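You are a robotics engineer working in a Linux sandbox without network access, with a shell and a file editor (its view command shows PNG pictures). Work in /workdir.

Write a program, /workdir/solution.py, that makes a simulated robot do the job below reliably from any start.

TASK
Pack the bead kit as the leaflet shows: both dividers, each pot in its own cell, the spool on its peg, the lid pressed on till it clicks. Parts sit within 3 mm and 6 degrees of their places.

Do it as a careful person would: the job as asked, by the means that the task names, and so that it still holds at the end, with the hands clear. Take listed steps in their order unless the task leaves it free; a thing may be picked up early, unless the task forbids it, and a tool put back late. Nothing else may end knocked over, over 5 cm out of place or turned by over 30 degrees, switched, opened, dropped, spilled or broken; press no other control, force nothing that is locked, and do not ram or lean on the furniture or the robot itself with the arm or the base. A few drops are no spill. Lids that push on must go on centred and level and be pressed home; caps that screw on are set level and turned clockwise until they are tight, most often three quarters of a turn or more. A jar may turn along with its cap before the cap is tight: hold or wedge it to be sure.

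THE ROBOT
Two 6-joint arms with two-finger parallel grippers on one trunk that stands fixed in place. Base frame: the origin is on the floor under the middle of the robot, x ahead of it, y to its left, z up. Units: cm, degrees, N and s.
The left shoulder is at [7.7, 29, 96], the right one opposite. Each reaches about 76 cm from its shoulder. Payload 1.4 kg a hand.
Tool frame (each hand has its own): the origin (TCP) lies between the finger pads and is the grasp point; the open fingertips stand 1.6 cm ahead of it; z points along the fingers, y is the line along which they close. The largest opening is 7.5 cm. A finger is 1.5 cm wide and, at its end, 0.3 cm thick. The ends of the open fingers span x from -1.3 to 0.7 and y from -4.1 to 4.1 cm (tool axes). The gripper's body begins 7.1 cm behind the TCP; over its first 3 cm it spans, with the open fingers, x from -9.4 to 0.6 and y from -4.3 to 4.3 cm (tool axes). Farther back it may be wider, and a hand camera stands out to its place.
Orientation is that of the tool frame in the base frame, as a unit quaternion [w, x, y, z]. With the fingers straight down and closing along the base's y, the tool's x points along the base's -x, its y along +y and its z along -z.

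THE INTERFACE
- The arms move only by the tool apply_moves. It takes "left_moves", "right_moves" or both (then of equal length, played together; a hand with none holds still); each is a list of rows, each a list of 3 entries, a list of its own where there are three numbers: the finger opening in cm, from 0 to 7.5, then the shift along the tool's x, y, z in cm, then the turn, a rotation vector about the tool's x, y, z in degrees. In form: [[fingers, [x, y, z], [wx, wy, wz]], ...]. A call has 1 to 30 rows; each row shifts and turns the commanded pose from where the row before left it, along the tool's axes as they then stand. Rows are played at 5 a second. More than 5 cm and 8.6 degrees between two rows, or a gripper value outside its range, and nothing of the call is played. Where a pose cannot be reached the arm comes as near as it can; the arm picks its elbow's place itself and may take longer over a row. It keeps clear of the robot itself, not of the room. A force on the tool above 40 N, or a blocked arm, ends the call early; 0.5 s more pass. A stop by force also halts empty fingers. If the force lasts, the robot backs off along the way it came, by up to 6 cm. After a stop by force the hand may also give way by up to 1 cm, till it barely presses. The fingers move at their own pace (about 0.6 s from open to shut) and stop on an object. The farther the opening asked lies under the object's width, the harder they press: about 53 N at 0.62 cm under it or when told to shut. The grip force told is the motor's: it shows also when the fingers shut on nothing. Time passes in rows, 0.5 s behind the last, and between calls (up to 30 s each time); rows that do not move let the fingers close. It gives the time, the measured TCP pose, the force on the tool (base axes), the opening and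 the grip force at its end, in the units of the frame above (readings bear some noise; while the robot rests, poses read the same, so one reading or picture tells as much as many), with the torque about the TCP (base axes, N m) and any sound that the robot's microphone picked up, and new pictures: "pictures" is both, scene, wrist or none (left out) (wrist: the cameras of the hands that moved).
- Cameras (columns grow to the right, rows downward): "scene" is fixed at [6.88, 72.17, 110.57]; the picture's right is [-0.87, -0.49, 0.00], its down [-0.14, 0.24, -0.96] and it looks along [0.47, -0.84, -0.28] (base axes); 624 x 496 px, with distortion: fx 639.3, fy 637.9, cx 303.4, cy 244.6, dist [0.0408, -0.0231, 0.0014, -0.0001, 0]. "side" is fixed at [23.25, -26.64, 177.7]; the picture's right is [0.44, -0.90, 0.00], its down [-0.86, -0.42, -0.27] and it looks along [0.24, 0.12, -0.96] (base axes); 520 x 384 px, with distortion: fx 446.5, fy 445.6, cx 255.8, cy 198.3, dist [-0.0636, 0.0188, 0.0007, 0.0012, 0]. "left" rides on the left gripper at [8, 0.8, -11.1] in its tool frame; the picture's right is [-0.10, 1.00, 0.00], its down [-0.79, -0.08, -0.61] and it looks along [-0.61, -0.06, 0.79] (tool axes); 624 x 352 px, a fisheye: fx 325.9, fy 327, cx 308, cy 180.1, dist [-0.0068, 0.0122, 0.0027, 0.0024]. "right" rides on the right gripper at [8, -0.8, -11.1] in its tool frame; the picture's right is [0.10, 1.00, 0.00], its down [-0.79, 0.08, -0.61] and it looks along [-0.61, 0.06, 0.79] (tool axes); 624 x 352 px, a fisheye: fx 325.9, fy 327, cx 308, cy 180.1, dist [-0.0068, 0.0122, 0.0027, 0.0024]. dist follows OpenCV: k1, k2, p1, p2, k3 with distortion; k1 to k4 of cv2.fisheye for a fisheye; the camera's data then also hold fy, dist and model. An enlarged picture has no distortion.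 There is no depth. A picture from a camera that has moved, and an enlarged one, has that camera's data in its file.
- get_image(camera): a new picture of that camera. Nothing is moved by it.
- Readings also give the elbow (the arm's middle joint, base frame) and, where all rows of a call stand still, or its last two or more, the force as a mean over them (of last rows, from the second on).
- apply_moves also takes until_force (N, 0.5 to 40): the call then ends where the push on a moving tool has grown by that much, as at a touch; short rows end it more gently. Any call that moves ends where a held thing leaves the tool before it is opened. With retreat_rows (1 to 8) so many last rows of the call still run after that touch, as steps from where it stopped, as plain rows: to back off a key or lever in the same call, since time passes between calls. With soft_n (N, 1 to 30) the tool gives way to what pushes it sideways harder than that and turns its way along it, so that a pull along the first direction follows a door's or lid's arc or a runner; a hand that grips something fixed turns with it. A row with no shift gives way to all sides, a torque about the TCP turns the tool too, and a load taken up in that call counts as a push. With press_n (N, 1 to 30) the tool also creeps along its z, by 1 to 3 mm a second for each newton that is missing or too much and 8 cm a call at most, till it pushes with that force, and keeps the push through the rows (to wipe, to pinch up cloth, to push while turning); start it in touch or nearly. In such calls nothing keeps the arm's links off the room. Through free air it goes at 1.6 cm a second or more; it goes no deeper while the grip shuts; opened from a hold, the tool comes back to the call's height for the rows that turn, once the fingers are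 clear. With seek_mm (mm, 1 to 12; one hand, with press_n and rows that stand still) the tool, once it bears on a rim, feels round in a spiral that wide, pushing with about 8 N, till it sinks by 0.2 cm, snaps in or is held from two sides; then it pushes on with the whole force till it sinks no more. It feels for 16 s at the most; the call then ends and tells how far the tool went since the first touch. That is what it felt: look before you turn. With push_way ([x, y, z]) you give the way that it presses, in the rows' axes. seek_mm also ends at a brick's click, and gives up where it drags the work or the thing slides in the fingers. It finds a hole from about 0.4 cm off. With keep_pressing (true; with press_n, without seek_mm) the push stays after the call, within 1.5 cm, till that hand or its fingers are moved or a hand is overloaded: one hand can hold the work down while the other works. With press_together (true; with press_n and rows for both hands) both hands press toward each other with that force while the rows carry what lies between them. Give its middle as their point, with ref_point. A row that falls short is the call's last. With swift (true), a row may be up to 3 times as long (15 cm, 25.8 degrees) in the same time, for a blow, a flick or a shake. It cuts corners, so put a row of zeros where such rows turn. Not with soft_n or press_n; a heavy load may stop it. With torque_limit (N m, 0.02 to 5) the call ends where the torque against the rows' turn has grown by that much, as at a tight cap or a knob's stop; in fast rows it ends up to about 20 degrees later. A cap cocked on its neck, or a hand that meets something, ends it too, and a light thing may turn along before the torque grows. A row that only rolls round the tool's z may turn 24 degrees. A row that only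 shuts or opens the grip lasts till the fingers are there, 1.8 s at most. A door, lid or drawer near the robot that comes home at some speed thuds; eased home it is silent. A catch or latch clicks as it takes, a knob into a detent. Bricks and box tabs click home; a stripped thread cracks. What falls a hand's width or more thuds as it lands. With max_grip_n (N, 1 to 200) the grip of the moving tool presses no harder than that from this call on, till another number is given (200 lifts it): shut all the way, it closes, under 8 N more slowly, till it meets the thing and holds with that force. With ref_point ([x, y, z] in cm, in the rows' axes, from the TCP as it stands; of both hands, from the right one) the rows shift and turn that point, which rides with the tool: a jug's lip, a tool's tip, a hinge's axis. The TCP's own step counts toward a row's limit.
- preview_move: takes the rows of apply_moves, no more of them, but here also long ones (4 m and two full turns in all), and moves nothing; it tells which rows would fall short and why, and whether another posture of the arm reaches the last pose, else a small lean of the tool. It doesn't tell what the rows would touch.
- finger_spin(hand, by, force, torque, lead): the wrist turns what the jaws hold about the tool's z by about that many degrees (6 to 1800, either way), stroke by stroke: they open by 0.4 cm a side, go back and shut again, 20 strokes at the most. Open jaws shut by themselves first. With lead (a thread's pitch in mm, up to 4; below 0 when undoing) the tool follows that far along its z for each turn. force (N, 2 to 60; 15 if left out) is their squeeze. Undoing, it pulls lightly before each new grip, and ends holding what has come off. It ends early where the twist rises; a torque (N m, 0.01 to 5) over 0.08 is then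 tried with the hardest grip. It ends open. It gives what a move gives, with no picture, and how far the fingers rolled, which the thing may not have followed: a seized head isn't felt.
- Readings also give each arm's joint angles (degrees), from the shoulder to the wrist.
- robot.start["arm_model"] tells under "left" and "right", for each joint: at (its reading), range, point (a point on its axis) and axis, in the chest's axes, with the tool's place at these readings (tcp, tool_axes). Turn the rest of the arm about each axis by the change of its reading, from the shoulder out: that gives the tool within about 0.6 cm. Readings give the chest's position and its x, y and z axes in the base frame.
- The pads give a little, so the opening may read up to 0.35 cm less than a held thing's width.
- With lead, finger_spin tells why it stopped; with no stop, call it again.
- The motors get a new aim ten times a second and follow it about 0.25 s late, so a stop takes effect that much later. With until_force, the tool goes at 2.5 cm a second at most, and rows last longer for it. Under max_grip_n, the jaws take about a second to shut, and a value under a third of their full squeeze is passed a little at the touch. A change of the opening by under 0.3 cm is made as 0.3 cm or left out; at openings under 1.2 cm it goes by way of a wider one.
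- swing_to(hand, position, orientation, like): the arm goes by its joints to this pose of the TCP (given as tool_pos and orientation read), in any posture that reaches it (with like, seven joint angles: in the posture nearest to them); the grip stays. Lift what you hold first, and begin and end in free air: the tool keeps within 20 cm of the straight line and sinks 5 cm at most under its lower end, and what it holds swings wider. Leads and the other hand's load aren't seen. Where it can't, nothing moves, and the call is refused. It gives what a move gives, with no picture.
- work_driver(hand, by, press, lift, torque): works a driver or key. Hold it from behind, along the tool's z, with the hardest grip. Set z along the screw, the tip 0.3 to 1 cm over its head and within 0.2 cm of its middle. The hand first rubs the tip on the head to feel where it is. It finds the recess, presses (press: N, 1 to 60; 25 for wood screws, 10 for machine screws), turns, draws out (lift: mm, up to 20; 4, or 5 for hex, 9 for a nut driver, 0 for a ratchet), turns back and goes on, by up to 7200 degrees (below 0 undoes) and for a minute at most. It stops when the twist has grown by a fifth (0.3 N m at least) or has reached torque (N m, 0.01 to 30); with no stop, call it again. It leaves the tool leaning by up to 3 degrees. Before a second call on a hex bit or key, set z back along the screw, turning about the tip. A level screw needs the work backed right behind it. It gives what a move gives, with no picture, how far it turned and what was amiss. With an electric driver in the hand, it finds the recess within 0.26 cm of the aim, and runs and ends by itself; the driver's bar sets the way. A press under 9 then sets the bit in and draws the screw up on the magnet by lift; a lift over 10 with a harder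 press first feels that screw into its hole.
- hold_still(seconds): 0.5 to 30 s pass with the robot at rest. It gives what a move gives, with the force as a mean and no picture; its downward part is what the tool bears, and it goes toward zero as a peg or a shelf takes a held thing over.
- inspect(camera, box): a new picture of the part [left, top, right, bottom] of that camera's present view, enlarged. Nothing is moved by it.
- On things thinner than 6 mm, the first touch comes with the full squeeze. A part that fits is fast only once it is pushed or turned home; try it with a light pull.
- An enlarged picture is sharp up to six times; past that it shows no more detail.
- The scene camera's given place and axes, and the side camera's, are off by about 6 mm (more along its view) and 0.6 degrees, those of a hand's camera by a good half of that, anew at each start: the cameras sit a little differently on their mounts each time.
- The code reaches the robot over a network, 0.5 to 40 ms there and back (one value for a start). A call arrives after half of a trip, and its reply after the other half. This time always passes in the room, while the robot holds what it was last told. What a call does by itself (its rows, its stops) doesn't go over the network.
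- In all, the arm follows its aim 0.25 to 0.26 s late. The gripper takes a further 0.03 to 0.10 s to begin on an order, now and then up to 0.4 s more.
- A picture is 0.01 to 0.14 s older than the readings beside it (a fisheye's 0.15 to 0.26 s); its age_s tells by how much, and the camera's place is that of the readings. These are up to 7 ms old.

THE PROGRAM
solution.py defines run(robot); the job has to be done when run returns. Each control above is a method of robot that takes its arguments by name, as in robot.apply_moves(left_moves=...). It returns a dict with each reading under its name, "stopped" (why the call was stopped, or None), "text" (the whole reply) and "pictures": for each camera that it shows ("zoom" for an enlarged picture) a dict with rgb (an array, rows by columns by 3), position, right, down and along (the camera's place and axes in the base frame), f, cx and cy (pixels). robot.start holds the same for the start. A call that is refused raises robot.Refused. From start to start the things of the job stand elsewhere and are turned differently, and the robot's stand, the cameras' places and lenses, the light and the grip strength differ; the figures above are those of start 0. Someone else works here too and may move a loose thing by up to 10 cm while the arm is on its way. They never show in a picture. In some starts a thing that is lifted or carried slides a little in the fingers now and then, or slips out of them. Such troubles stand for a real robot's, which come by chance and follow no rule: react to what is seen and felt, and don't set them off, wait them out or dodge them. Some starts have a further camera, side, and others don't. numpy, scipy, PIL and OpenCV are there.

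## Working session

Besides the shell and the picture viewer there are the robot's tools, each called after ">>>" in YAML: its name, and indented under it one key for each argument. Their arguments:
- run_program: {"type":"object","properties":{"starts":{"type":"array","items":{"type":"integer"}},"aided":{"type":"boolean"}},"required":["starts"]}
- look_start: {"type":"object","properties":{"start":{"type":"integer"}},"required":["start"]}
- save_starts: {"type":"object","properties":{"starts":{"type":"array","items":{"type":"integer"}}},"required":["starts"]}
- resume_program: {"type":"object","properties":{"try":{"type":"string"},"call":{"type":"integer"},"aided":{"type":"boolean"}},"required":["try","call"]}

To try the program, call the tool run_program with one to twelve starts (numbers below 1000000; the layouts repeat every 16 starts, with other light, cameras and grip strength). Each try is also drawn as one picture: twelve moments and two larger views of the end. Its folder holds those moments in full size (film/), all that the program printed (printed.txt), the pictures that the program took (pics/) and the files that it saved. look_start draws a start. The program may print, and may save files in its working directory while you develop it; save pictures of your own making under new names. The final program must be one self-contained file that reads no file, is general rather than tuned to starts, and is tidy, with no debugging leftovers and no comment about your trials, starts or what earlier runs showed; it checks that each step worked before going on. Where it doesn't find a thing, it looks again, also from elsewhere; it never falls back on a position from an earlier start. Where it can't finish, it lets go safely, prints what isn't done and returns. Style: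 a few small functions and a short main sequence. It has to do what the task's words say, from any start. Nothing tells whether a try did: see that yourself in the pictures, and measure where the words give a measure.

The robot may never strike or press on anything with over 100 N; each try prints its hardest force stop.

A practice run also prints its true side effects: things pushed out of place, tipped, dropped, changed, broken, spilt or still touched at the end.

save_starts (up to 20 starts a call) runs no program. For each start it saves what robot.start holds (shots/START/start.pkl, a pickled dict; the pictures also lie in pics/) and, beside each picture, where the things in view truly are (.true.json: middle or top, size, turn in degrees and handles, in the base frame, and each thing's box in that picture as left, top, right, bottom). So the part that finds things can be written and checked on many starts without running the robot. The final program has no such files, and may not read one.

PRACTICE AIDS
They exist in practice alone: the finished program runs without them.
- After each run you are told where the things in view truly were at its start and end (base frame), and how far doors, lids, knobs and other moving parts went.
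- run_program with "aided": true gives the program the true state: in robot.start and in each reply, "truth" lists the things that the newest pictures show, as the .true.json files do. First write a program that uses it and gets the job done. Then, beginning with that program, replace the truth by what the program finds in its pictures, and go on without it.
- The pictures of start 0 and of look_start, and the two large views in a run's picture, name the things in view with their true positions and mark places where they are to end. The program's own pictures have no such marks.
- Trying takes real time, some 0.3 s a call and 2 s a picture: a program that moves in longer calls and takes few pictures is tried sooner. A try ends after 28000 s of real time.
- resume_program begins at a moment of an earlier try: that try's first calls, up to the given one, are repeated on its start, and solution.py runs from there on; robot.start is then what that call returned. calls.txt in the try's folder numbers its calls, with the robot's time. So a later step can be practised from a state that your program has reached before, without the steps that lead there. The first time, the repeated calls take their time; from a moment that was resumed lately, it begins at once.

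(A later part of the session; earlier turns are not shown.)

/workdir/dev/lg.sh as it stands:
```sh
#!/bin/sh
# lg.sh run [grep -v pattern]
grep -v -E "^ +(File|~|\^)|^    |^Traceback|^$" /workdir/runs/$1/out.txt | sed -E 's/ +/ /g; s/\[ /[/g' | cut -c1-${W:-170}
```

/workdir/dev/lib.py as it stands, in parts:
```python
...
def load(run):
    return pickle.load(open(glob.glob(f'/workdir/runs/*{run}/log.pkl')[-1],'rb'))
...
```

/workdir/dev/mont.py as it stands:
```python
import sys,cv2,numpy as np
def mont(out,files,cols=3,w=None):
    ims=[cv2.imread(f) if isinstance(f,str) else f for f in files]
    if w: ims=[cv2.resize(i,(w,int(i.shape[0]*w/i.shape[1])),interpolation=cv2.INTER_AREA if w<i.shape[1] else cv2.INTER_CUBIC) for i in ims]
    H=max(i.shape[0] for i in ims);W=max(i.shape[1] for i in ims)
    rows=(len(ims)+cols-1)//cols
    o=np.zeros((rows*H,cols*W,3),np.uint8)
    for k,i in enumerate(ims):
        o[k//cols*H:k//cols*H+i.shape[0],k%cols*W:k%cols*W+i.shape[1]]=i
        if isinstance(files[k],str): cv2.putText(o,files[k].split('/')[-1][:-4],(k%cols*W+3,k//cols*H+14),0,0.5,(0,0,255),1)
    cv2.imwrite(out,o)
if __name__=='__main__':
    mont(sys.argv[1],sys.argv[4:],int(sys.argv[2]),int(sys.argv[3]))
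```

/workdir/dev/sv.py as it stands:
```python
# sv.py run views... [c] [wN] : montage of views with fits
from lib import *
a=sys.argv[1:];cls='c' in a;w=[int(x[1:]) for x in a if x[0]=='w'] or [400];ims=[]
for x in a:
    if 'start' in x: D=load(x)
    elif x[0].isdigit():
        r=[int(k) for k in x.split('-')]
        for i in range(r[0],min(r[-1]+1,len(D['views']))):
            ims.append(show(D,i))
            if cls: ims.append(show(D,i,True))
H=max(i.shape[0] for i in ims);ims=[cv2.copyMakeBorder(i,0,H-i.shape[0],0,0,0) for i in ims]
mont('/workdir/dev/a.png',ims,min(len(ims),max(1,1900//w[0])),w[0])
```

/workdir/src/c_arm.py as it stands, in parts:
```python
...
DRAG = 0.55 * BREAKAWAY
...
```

View /workdir/dev/a.png

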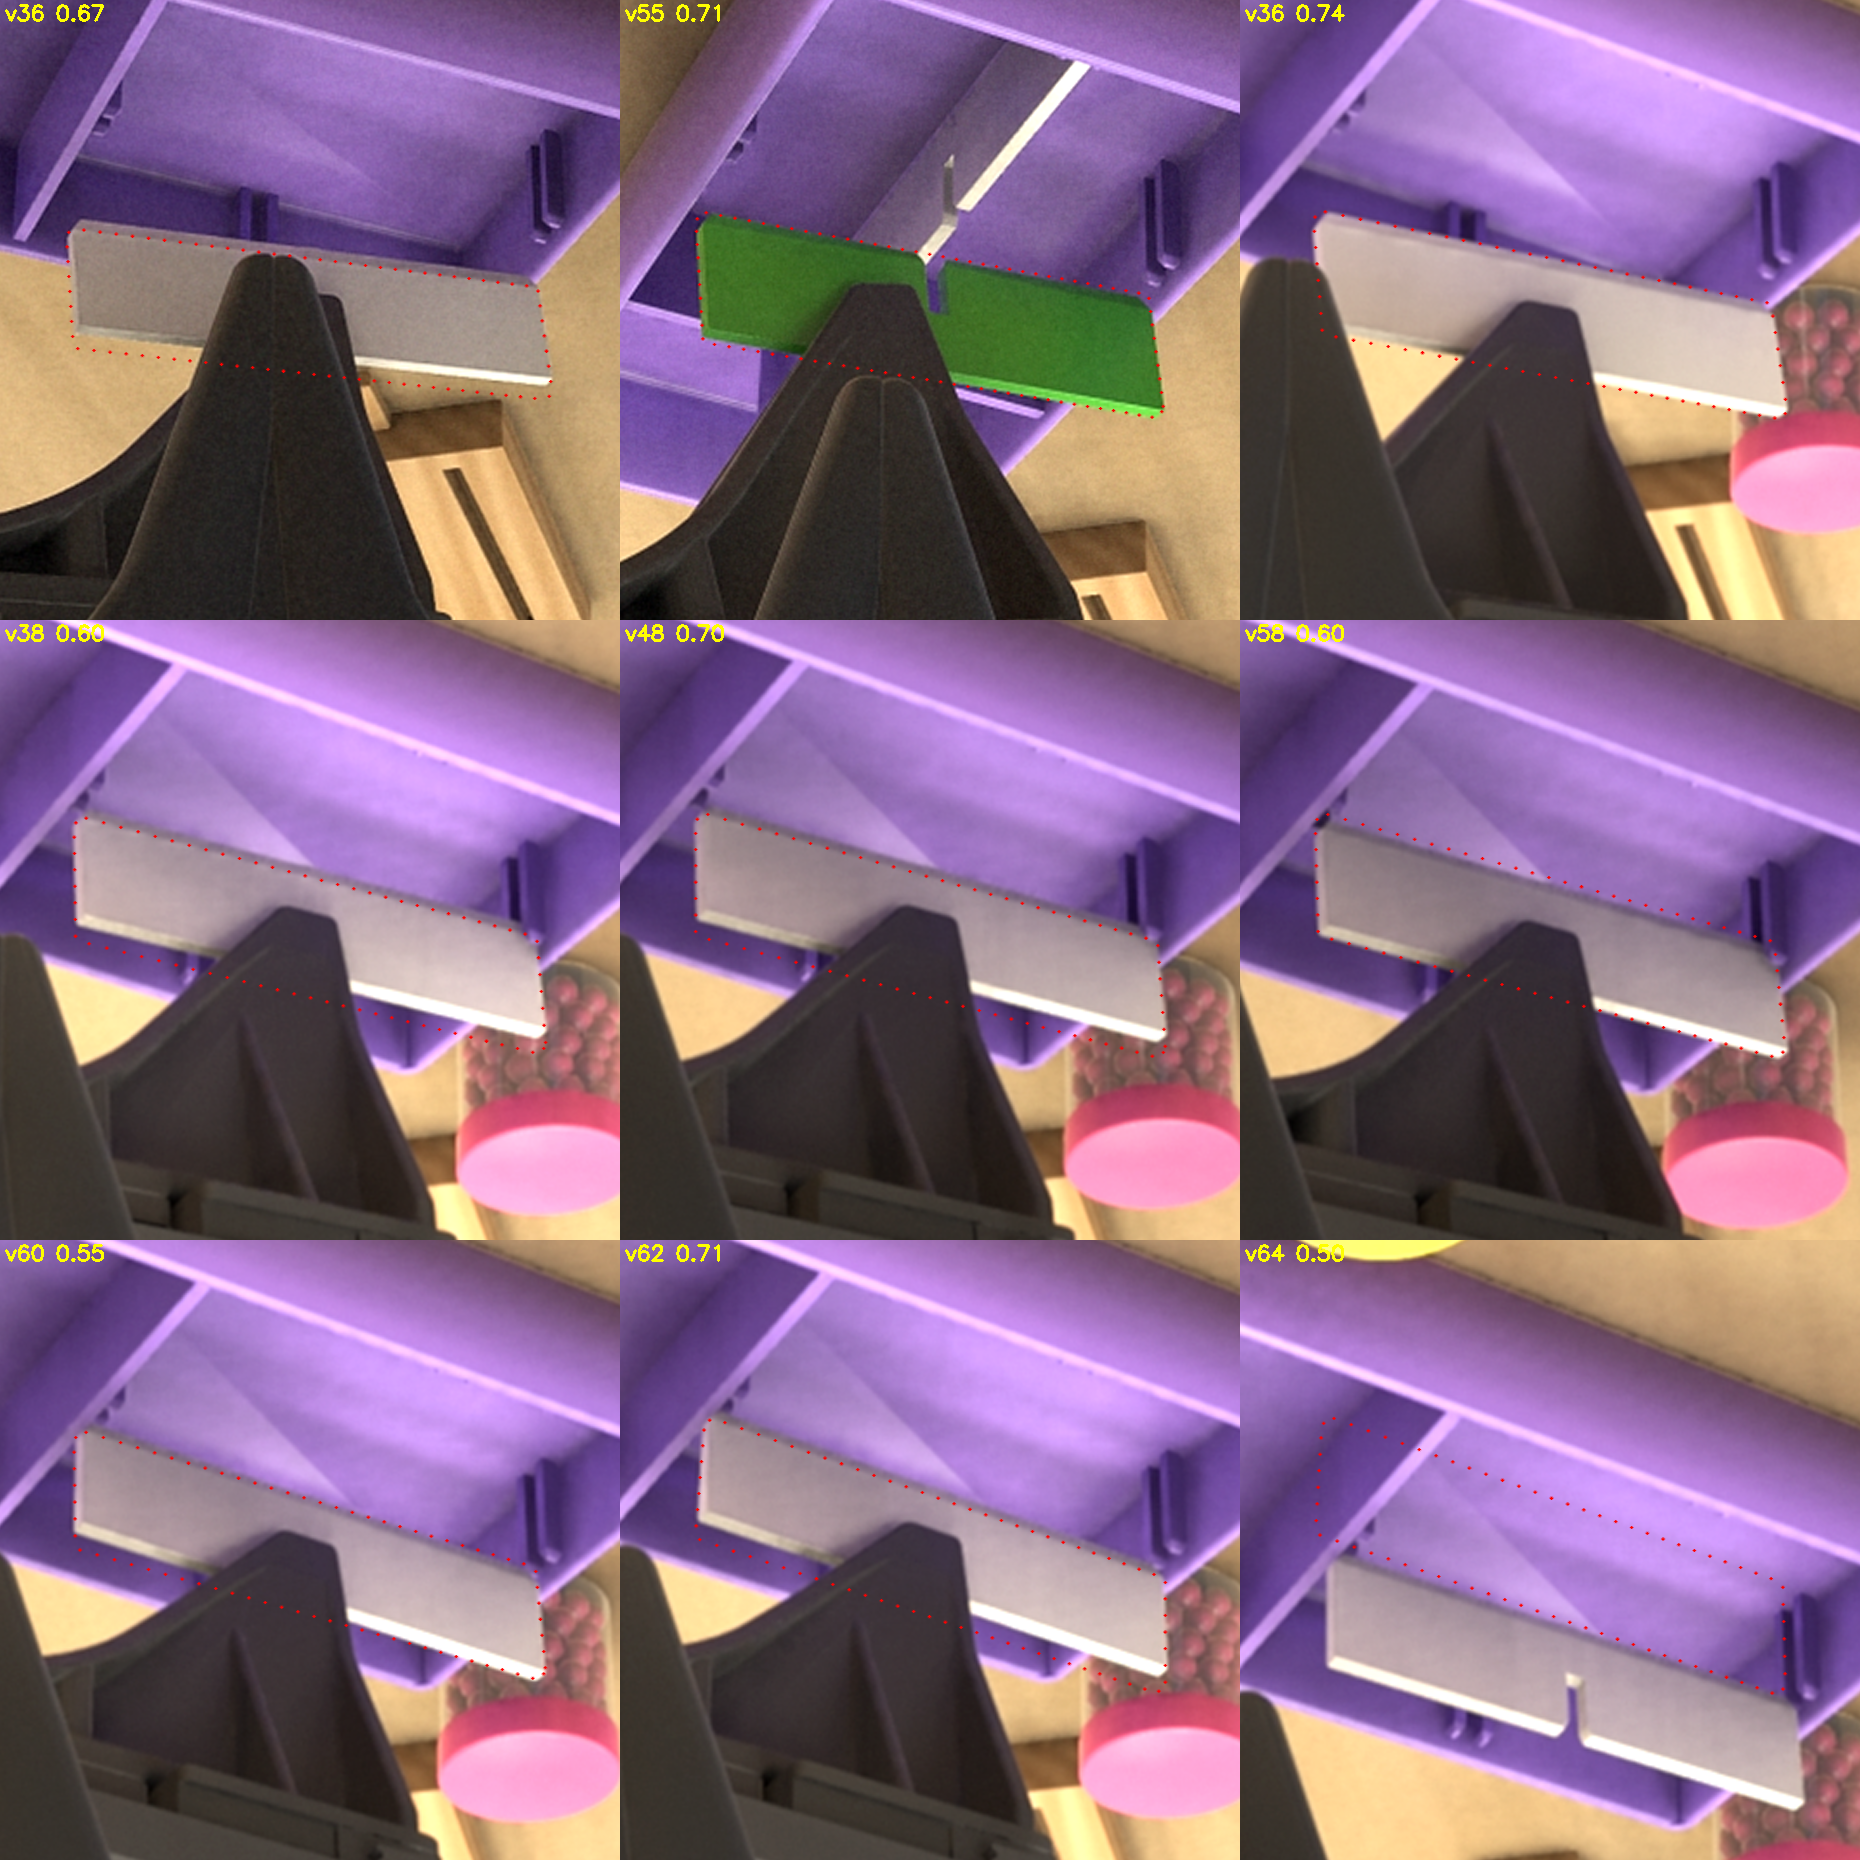

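```bash
cd /workdir/dev && cat > v3.py <<'E'
from lib import *
runs=sys.argv[1:];T=[];S=[];G=[];SE=[]
for r in runs:
    D=load(r)
    for p in D['plays']:
        a=p['aims']
        if p['by']=='tap_wrist':
            for j in(3,4,5):
                amp=a[0,j]-a[1,j]
                if amp: T.append((r,p['side'],j,amp,p['q'][j]-p['q0'][j]))
        if p['by']=='sink': S.append((r[-2:],p['side'][0],a[-1,1]-p['q0'][1]-p['sag'][1],p['q'][1]-p['q0'][1],a[-1,1]-p['q'][1]-p['sag'][1],abs(np.delete(p['q']-p['q0'],1)).max()))
        if p['by']=='glide':
            lead=DRAG*np.clip((a[-1]-p['q0']-p['sag'])/0.9,-1,1);G.append(np.r_[(a[-1]-p['q']-p['sag'])*np.sign(a[-1]-p['q0']-p['sag']),a[-1]-p['q0']-p['sag']])
        if p['by']=='settle' and len(a)>=11: SE.append(a[-1]-p['q']-p['sag'])
for r in runs:
  for side in('left','right'):
    for j in(3,4,5):
        x=sorted((abs(a),d*np.sign(a),a>0) for rr,s,k,a,d in T if rr==r and s==side and k==j)
        if x: print(r[-2:],side[0],j,' '.join('%.1f%s%.1f'%(a,'>' if u else '<',d) for a,d,u in x[::1+len(x)//16]))
print('sink lag',' '.join('%s%s:%.1f/%.2f'%(r,s,c,l) for r,s,c,d,l,o in S))
G=np.array(G)
for j in range(6):
    for sg in(1,-1):
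        m=G[:,6+j]*sg>1.3
        if m.any(): print('glide lag',j,sg,m.sum(),np.percentile(G[m,j],[10,50,90]))
print('settle',np.std(SE,0)/0.4)
E
python3 v3.py 013_start19 013_start20 013_start23;  python3 sv.py 013_start19 160-169 w470; dev=1; cd ..; dev/lg.sh 013_start19 | tail -5;  dev/lg.sh 013_start23 | tail -22 | cut -c1-120; dev/lg.sh 013_start17 | grep -v calib| tail -18
```

```text
19 l 3 1.1<0.0 1.1>0.2 1.1<0.0 1.3<0.2 1.3<0.4 1.4>-0.1 1.4>0.0 1.4>0.4 1.5<0.3 1.5>0.3 1.5>0.3 1.5>0.2 1.6>0.4
19 l 4 0.8<0.2 0.8<0.0 0.9<0.2 0.9>0.2 0.9>0.1 0.9>0.2 1.0>0.1 1.0<0.2 1.0<0.2 1.0<0.2 1.1<0.2 1.4<0.5
19 l 5 1.2<0.2 1.2<0.2
19 r 3 1.1>0.0 1.4<-0.1 1.4>0.2 1.5<0.4 1.5>0.1 1.6>-0.3 1.7>-0.2 1.9>-0.0 2.0>0.4 2.0>0.5 2.1<0.1
19 r 4 1.2>-0.0 1.3>0.3 1.5>0.3 1.5<0.4 1.6<0.3 1.7>0.4 1.7<0.1 1.7<0.1 1.8<-0.0 1.8<0.1 1.9<0.2 1.9<0.4 2.1<0.1 2.2>0.5
19 r 5 1.6>0.5 1.6>0.3 1.7>0.3 1.7<0.4 1.7<0.3 1.8<0.1 1.8<0.1 1.8<0.3 1.8>0.6 1.9<0.3 2.1>0.4 2.2<0.4
20 l 3 0.9<0.2 0.9>0.1 0.9<0.3 1.0>0.3 1.1<0.1 1.1>0.1 1.2>0.4 1.2<0.0 1.2>-0.1 1.3<0.1 1.3>0.6 1.5<0.4 1.6<0.3
20 l 4 0.9>0.2 1.0>-0.0 1.0>0.1 1.0<0.3 1.0>0.1 1.0>0.1 1.1>0.2 1.1>0.1 1.1>0.1 1.2<0.4 1.4<0.5 1.6<0.2
20 l 5 0.9<0.3 1.0<0.1 1.0>0.5 1.1>0.2 1.1>0.5 1.3<0.4 1.3>0.2 1.7<0.4 1.9<0.2
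20 r 3 1.1>0.1
20 r 4 1.3<0.1 1.3<0.1
20 r 5 1.5<0.3 1.8<0.4
23 l 3 1.1>0.1 1.1>0.1 1.2>0.1 1.2<0.2 1.3>0.4 1.4<0.5 1.7<0.8 1.9<-0.1 2.1<-0.0 2.2<0.0 2.2<0.2 2.5<0.4 2.5<0.0
23 l 4 1.0>0.1 1.0>0.2 1.0<0.3 1.1>0.1 1.1>0.2 1.2<0.2 1.2<0.1 1.3<0.3 1.4<0.3 1.4>0.4 1.5<0.4 1.6>0.3
23 l 5 1.0<0.1 1.2<0.1 1.3>0.4 1.4>0.4 1.5<0.4 1.7<0.5 1.8<0.2 1.8<0.1 1.9>0.5
23 r 3 1.5>0.5 1.6<0.4 1.6>0.0 1.7<0.4 1.8<0.2 1.9<-0.1 2.0<-0.0 2.1<0.2 2.1>0.2 2.3<0.1 3.8<0.3 4.0<-0.3 4.2<0.0
23 r 4 1.3>0.4 1.6<-0.7 1.9>0.4 1.9>0.2 2.0>0.2 2.3>0.3 2.7<-0.1 3.1<-0.0 3.2<-0.0 3.4<0.4
23 r 5 1.5<0.5 1.6>0.2 1.8<0.3 1.8<0.3 1.9>0.6 1.9>0.5 2.0>0.2 2.1>0.2 2.2>0.2 2.4>0.4
sink lag 19l:1.4/1.09 19l:3.5/0.78 19l:1.4/1.37 19l:2.7/1.00 19l:3.1/1.19 19l:3.3/1.19 19l:3.5/0.83 19r:2.6/0.72 19r:1.1/0.87 19r:2.2/1.03 19r:1.7/1.19 19r:1.8/0.98 19r:1.5/1.26 19r:2.5/1.19 19r:1.2/1.17 19r:1.5/1.04 19r:1.4/0.84 19l:2.1/2.04 19r:4.0/1.10 20l:3.5/1.13 20l:4.4/0.99 20l:4.0/0.82 20l:1.5/0.87 20l:2.9/0.71 20l:2.9/1.29 20l:3.5/0.99 20l:3.0/0.91 20r:2.1/1.22 20r:1.2/1.24 20l:2.4/1.16 20l:4.4/4.39 20l:2.5/0.99 20l:1.8/1.37 20r:2.2/1.45 23l:1.3/0.84 23l:3.4/0.81 23l:3.4/1.17 23l:3.7/0.83 23l:3.7/0.62 23l:1.6/0.88 23l:3.3/1.57 23l:3.4/1.83 23l:3.3/1.86 23l:3.6/1.75 23l:2.3/1.24 23l:4.4/4.25 23r:2.5/1.04 23r:1.5/1.50 23r:2.1/1.13 23r:4.2/3.86 23r:2.3/1.17 23r:3.2/3.07 23r:2.1/1.53 23r:1.1/1.03 23l:5.1/2.34
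glide lag 0 1 1 [ 0.17  0.17  0.17]
glide lag 1 1 30 [ 0.70  1.15  3.15]
glide lag 1 -1 71 [ 0.74  0.98  1.48]
glide lag 2 1 19 [ 0.09  0.65  2.24]
glide lag 2 -1 79 [-0.22  0.41  0.86]
glide lag 3 1 76 [-0.10  0.42  0.79]
glide lag 3 -1 26 [ 0.34  0.76  3.91]
glide lag 4 1 4 [ 0.45  0.63  0.68]
glide lag 4 -1 3 [ 0.76  0.88  0.97]
glide lag 5 1 1 [ 0.53  0.53  0.53]
glide lag 5 -1 1 [ 0.42  0.42  0.42]
settle [ 0.27  0.67  0.76  0.73  0.43  0.37]
 798 c514 v167 press 5.00 [0.64 0.43 0.05 1.21 -1.58 0.05] [1.6, 1.4, 18.5]
 800 c515 v167 press 5.50 [0.70 0.45 -0.00 1.28 -1.82 0.02] [1.5, 1.0, 17.8]
 800 c517 v169 Traceback (most recent call last):
Refused: row 1 steps farther than a row can; nothing moved
 800 c517 v169 end
 745 c531 v184 case left [-0.27 0.08 -1.21 -0.27 1.06 0.48] support 0.50
 745 c531 v184 SEEN spool [0.12 0.04 0.22 0.11 -1.46 1.70] change [-0.07 0.13 0.35 0.25 -0.98 1.23] support 0.40
 745 c531 v184 VERIFY spool [0.12 0.04 0.22 0.11 -1.46 1.70]
 745 c532 v185 plan lid 4.15 ('left', array([37.82, 3.88, -135.60]), 'pitch', 20)
 763 c538 v186 sight lid [59.95 22.91 73.84 0.44 -0.40 -95.25] moved [0.35 -0.29 -0.33] score 0.76 support 0.84
 768 c540 v186 gripped 6.34 [-0.13 0.21 -0.30 -0.09 -0.23 0.07] q [7.38 61.42 54.61 44.71 90.34 0.42]
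 770 c543 v187 hold [-0.00 0.00 0.01 0.28 -0.06 -0.01] 0.73
 788 c556 v191 sunk [0.13 0.66 1.91 1.53 -0.60 -0.15] [-5.8, 4.6, 6.6]
 789 c559 v193 press 0.50 [0.24 0.72 1.89 1.61 -0.76 -0.16] [-3.3, 2.6, 10.1]
 790 c560 v193 press 1.00 [0.26 0.75 1.85 1.69 -0.74 -0.18] [-3.3, 2.5, 11.6]
 792 c561 v193 press 1.50 [0.26 0.76 1.78 1.68 -0.74 -0.19] [-2.5, 3.4, 16.1]
 793 c562 v193 press 2.00 [0.26 0.80 1.74 1.70 -0.74 -0.19] [-3.7, 4.2, 18.2]
 794 c563 v193 press 2.50 [0.21 1.42 1.61 2.77 -0.73 -0.19] [-3.9, 4.2, 17.7]
 795 c564 v193 press 3.00 [0.18 1.51 1.58 2.93 -0.60 -0.22] [-5.3, 3.4, 20.7]
 796 c565 v193 press 3.50 [0.00 2.29 1.52 4.34 -0.23 -0.14] [-5.9, 3.1, 21.3]
 797 c566 v193 press 4.00 [-0.01 2.35 1.49 4.44 -0.15 -0.13] [-6.5, 5.1, 23.7]
 798 c567 v193 press 4.50 [-0.13 3.48 1.43 6.55 0.10 -0.11] [-4.0, 3.5, 24.8]
 799 c568 v193 press 5.00 [-0.23 4.62 1.41 8.64 0.30 -0.08] [-6.0, 4.3, 24.5]
 800 c569 v193 press 5.50 [-0.24 4.66 1.25 8.63 0.30 -0.08] [-5.9, 4.7, 25.9]
 800 c571 v195 Traceback (most recent call last):
Refused: row 1 steps farther than a row can; nothing moved
 800 c571 v195 end
 140 c56 v23 spool [43.90 8.30 74.13 0.00 0.00 0.00] 0.55
 140 c56 v23 pink pot [57.90 1.70 74.13 0.00 0.00 0.00] 0.52
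 140 c56 v23 yellow pot [38.90 -33.10 74.13 0.00 0.00 0.00] 0.71
 140 c56 v23 blue pot [58.90 -30.50 74.13 0.00 0.00 0.00] 0.75
 140 c56 v23 orange pot [48.50 -10.70 74.13 0.00 0.00 0.00] 0.41
 140 c56 v23 short divider [40.65 24.85 74.73 0.00 0.00 87.00] 0.32
 140 c56 v23 long divider [36.30 24.80 74.73 0.00 0.00 93.00] 0.32
 140 c56 v23 front 26.50
 140 c56 v23 case to [45.04 5.40 74.13 0.00 0.00 147.77] cost 3.94 ['spool']
 140 c56 v23 plan spool 2.84 ('right', array([40.50, -26.00, 15.00]), 'pitch', 20)
 148 c59 v24 sight spool [43.79 8.97 74.30 -0.48 1.77 41.59] moved [-0.11 0.67 0.17] score 0.81 support 0.64
 153 c61 v24 gripped 4.49 [-0.35 0.06 -0.42 -0.04 -0.48 0.01] q [44.67 64.81 50.21 51.10 91.72 7.03]
 156 c64 v25 hold [0.02 0.04 0.44 0.62 -0.45 -1.71] 0.37
 170 c69 v25 set down [0.37 0.07 0.11 0.01 -0.85 -0.02]
 174 c73 v25 plan case inf None
 174 c73 v25 Traceback (most recent call last):
<run_path>.Trouble: the case is out of reach
 174 c73 v25 end
```

View /workdir/dev/a.png

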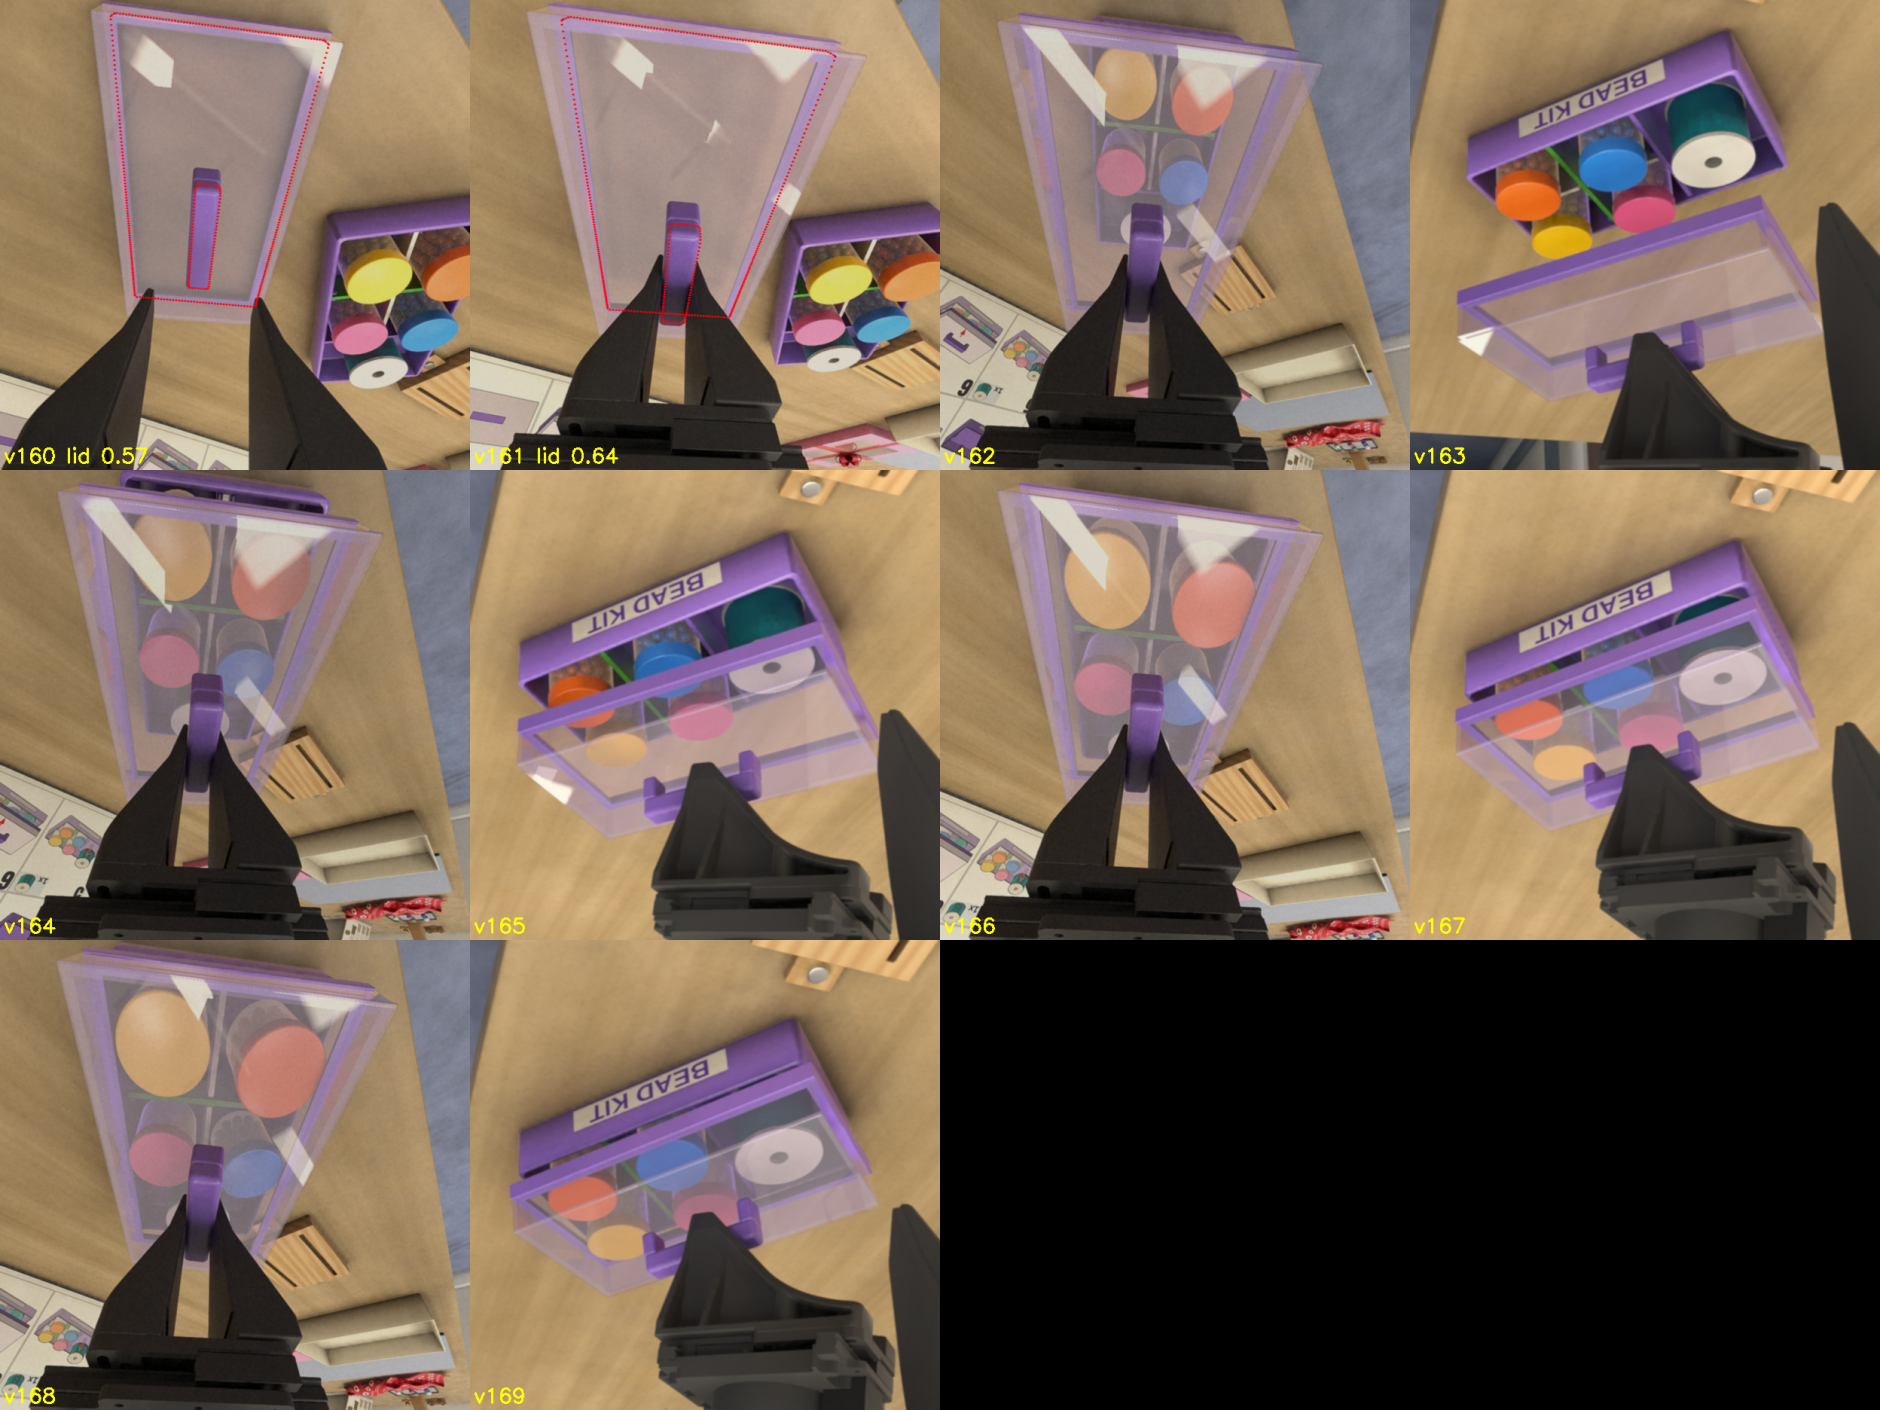

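```bash
cd /workdir/dev && cat > raw.py <<'E'
# raw.py run view:x0,y0,size ... [gG] [wN]  (coordinates in 470-wide terms)
from lib import *
a=sys.argv[1:];w=[int(x[1:]) for x in a if x[0]=='w'] or [620];g=[float(x[1:]) for x in a if x[0]=='g'] or [1];ims=[]
for x in a:
    if 'start' in x: D=load(x)
    elif ':' in x:
        i,b=x.split(':');i=int(i);raw=np.float32(cv2.imdecode(D['views'][i]['pic']['rgb'],1))*D['views'][i]['gains']*g[0]
        x0,y0,s=[float(k)*raw.shape[1]/470 for k in b.split(',')];k=w[0]/s
        im=cv2.warpAffine(np.clip(raw[:,:,::-1],0,255).astype(np.uint8),np.array([[k,0,-k*x0],[0,k,-k*y0]]),(w[0],w[0]),flags=cv2.INTER_CUBIC)
        cv2.putText(im,'v%d'%i,(5,20),0,.7,(0,255,255),2);ims.append(im)
mont('/workdir/dev/a.png',ims,min(len(ims),1900//w[0]),w[0])
E
python3 raw.py 013_start19 163:30,20,400 169:30,50,400 w940 g1.15; python3 - <<'E'
from lib import *
D=load('013_start19')
for n in('lid','case','blue pot','orange pot','pink pot','spool','long divider'): print(D['views'][-1]['truth'][n])
print(D['calls'][-5][2]['text'][:600])
E
```

```text
{'name': 'clear case lid', 'centre': [42.4, 4.2, 80.1], 'size': [17.2, 10.0, 5.4], 'yaw': 46.0, 'tilt': 5, 'foot_top_z': [77.0, 83.3]}
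{'name': 'purple bead case', 'centre': [42.2, 4.1, 75.5], 'size': [16.6, 9.4, 3.0], 'yaw': -134.0, 'tilt': 0, 'foot_top_z': [74.0, 77.0]}
{'name': 'blue bead pot', 'centre': [40.5, 5.9, 76.7], 'size': [3.8, 3.8, 4.2], 'yaw': 166.0, 'tilt': 8, 'foot_top_z': [74.2, 79.1]}
{'name': 'orange bead pot', 'centre': [36.7, 2.1, 76.6], 'size': [3.8, 3.8, 4.2], 'yaw': 34.0, 'tilt': 5, 'foot_top_z': [74.3, 78.9]}
{'name': 'pink bead pot', 'centre': [43.7, 2.3, 76.5], 'size': [3.8, 3.8, 4.2], 'yaw': 174.0, 'tilt': 0, 'foot_top_z': [74.4, 78.6]}
{'name': 'elastic cord spool', 'centre': [45.7, 7.7, 76.4], 'size': [4.6, 4.6, 4.0], 'yaw': 65.0, 'tilt': 0, 'foot_top_z': [74.4, 78.4]}
{'name': 'long divider', 'centre': [40.1, 1.9, 75.6], 'size': [9.9, 0.3, 2.4], 'yaw': 46.0, 'tilt': 0, 'foot_top_z': [74.4, 76.8]}
time: 797.4
left_tool_pos: [29.69, 30.85, 101.9]
left_orientation: [0.173, 0.527, 0.823, -0.119]
left_contact_force: [-0.8, 0.6, -1.4]
left_moment: [0.05, -0.01, 0.05]
left_gripper_width: 7.31
left_grip_force: 0.1
left_joint angles: [-8.8, -10.1, 0.0, 104.1, 79.8, 66.5, -72.8]
left_elbow: [3.4, 29.6, 122.0]
right_tool_pos: [41.91, 7.05, 82.77]
right_orientation: [0.155, -0.391, 0.905, 0.066]
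right_contact_force: [3.7, 2.7, 15.3]
right_moment: [-0.2, 0.86, 0.12]
right_gripper_width: 1.35
right_grip_force: 57.1
right_joint angles: [45.9, 52.9, 0.0, 62.4, 45.3, 89.8, -0.9]
right_elbow: [22.02, -1
```

View /workdir/dev/a.png

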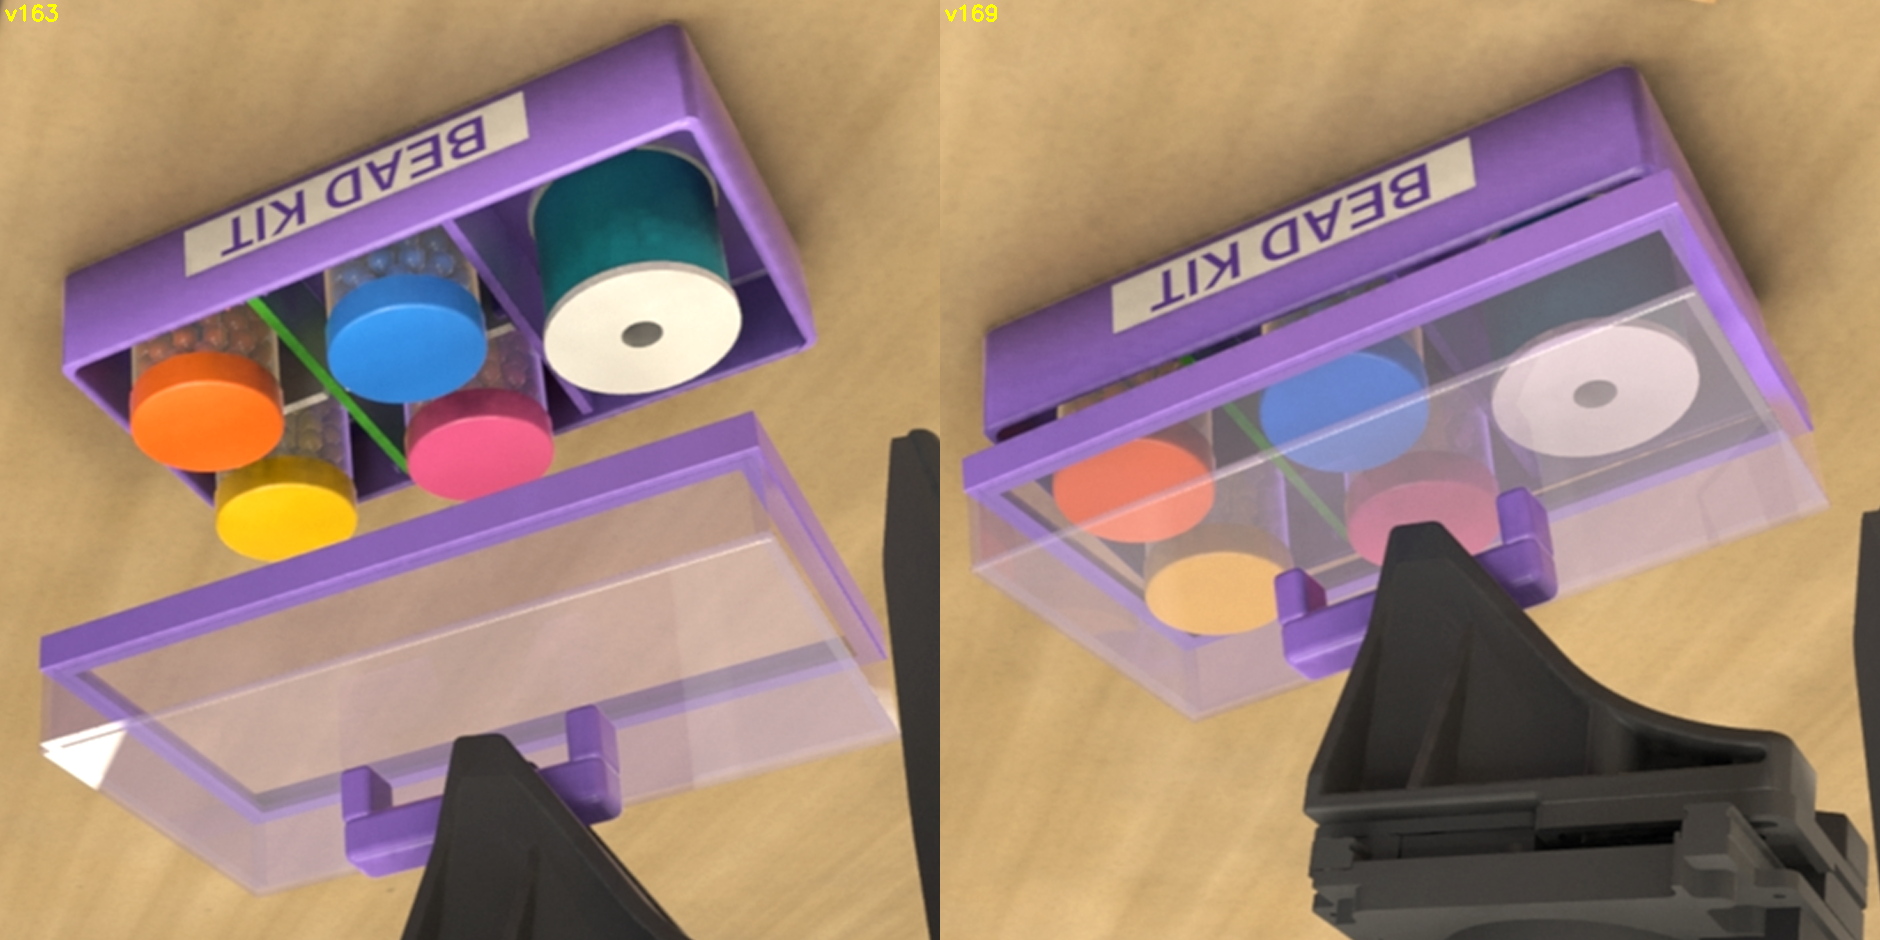

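```bash
cd /workdir && dev/lg.sh 013_start17 | head -14; dev/lg.sh 013_start20 | grep -E "calib|offsets|tips"; cd dev; python3 sv.py 013_start17 0-3 9 11 13 15 17 19 24 25 w470
```

```text
 33 c11 v3 case [35.50 -12.70 74.00 0.00 0.00 72.00] 0.77
 46 c16 v5 tips True [7.68 0.83 -10.75 -28.50 -31.35 91.82]
 60 c21 v7 tips True [7.99 -0.81 -11.14 -30.65 -27.71 81.16]
 74 c26 v9 calibrate left [36.51 -11.14 74.03 1.39 1.38 75.67] 0.98
 78 c29 v11 calibrate left [37.69 -11.64 74.25 0.20 0.15 75.81] 0.90
 86 c33 v13 calibrate left [37.85 -11.42 73.84 0.14 -0.63 75.88] 0.91
 96 c37 v15 calibrate right [36.08 -13.44 73.35 0.61 4.09 72.21] 0.96
 100 c41 v17 calibrate right [37.79 -11.01 74.69 -0.77 -0.21 75.98] 0.98
 108 c45 v19 calibrate right [38.38 -10.85 74.19 0.10 0.42 76.51] 0.82
 108 c45 v19 offsets [-0.94 -0.44 0.88 -1.68 1.09 -0.40 1.20 0.01 -1.00 -2.85 -0.55 -2.92 0.13] rms 0.58 max 1.35
 140 c56 v23 lid [38.20 -11.00 74.13 0.00 0.00 75.00] 0.35
 140 c56 v23 spool [43.90 8.30 74.13 0.00 0.00 0.00] 0.55
 140 c56 v23 pink pot [57.90 1.70 74.13 0.00 0.00 0.00] 0.52
 140 c56 v23 yellow pot [38.90 -33.10 74.13 0.00 0.00 0.00] 0.71
 46 c16 v5 tips True [7.73 0.75 -9.80 -28.40 -31.49 91.86]
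 60 c21 v7 tips True [7.43 -0.60 -10.39 -30.52 -27.77 81.14]
 72 c25 v9 calibrate left [37.84 5.84 73.80 1.53 -0.46 140.46] 0.98
 77 c29 v11 calibrate left [38.50 5.37 74.12 -0.49 -0.37 140.63] 0.96
 85 c33 v13 calibrate left [38.31 5.36 73.95 0.71 0.56 140.62] 0.95
 95 c37 v15 calibrate right [37.30 6.70 74.44 2.53 -2.06 136.45] 0.92
 100 c41 v17 calibrate right [38.01 5.14 74.14 -0.46 -0.69 138.51] 0.93
 107 c44 v19 calibrate right [38.17 5.14 74.28 0.24 -1.89 138.30] 0.95
 107 c44 v19 offsets [1.07 0.30 -0.55 -0.93 -0.07 -0.21 -1.10 -0.19 1.29 0.14 1.99 -4.16 -0.08] rms 0.82 max 2.96
 151 c58 v24 calibrate left [38.12 4.54 73.94 0.03 0.09 139.15] 0.95
 156 c61 v25 calibrate left [38.09 4.71 73.93 -0.52 -0.19 139.32] 0.95
 164 c64 v26 calibrate left [37.98 4.74 73.87 0.63 0.54 139.42] 0.96
 174 c67 v27 calibrate right [38.04 4.54 73.90 0.46 0.58 138.87] 0.85
 178 c70 v28 calibrate right [38.19 4.71 73.96 -0.25 -0.42 139.26] 0.94
 185 c72 v29 calibrate right [38.15 4.87 74.09 0.35 -1.42 138.98] 0.95
 185 c72 v29 offsets [1.10 0.44 -0.71 -0.93 -0.04 0.12 -1.19 -0.17 1.33 0.08 1.97 -4.57 -0.12] rms 0.81 max 2.75
```

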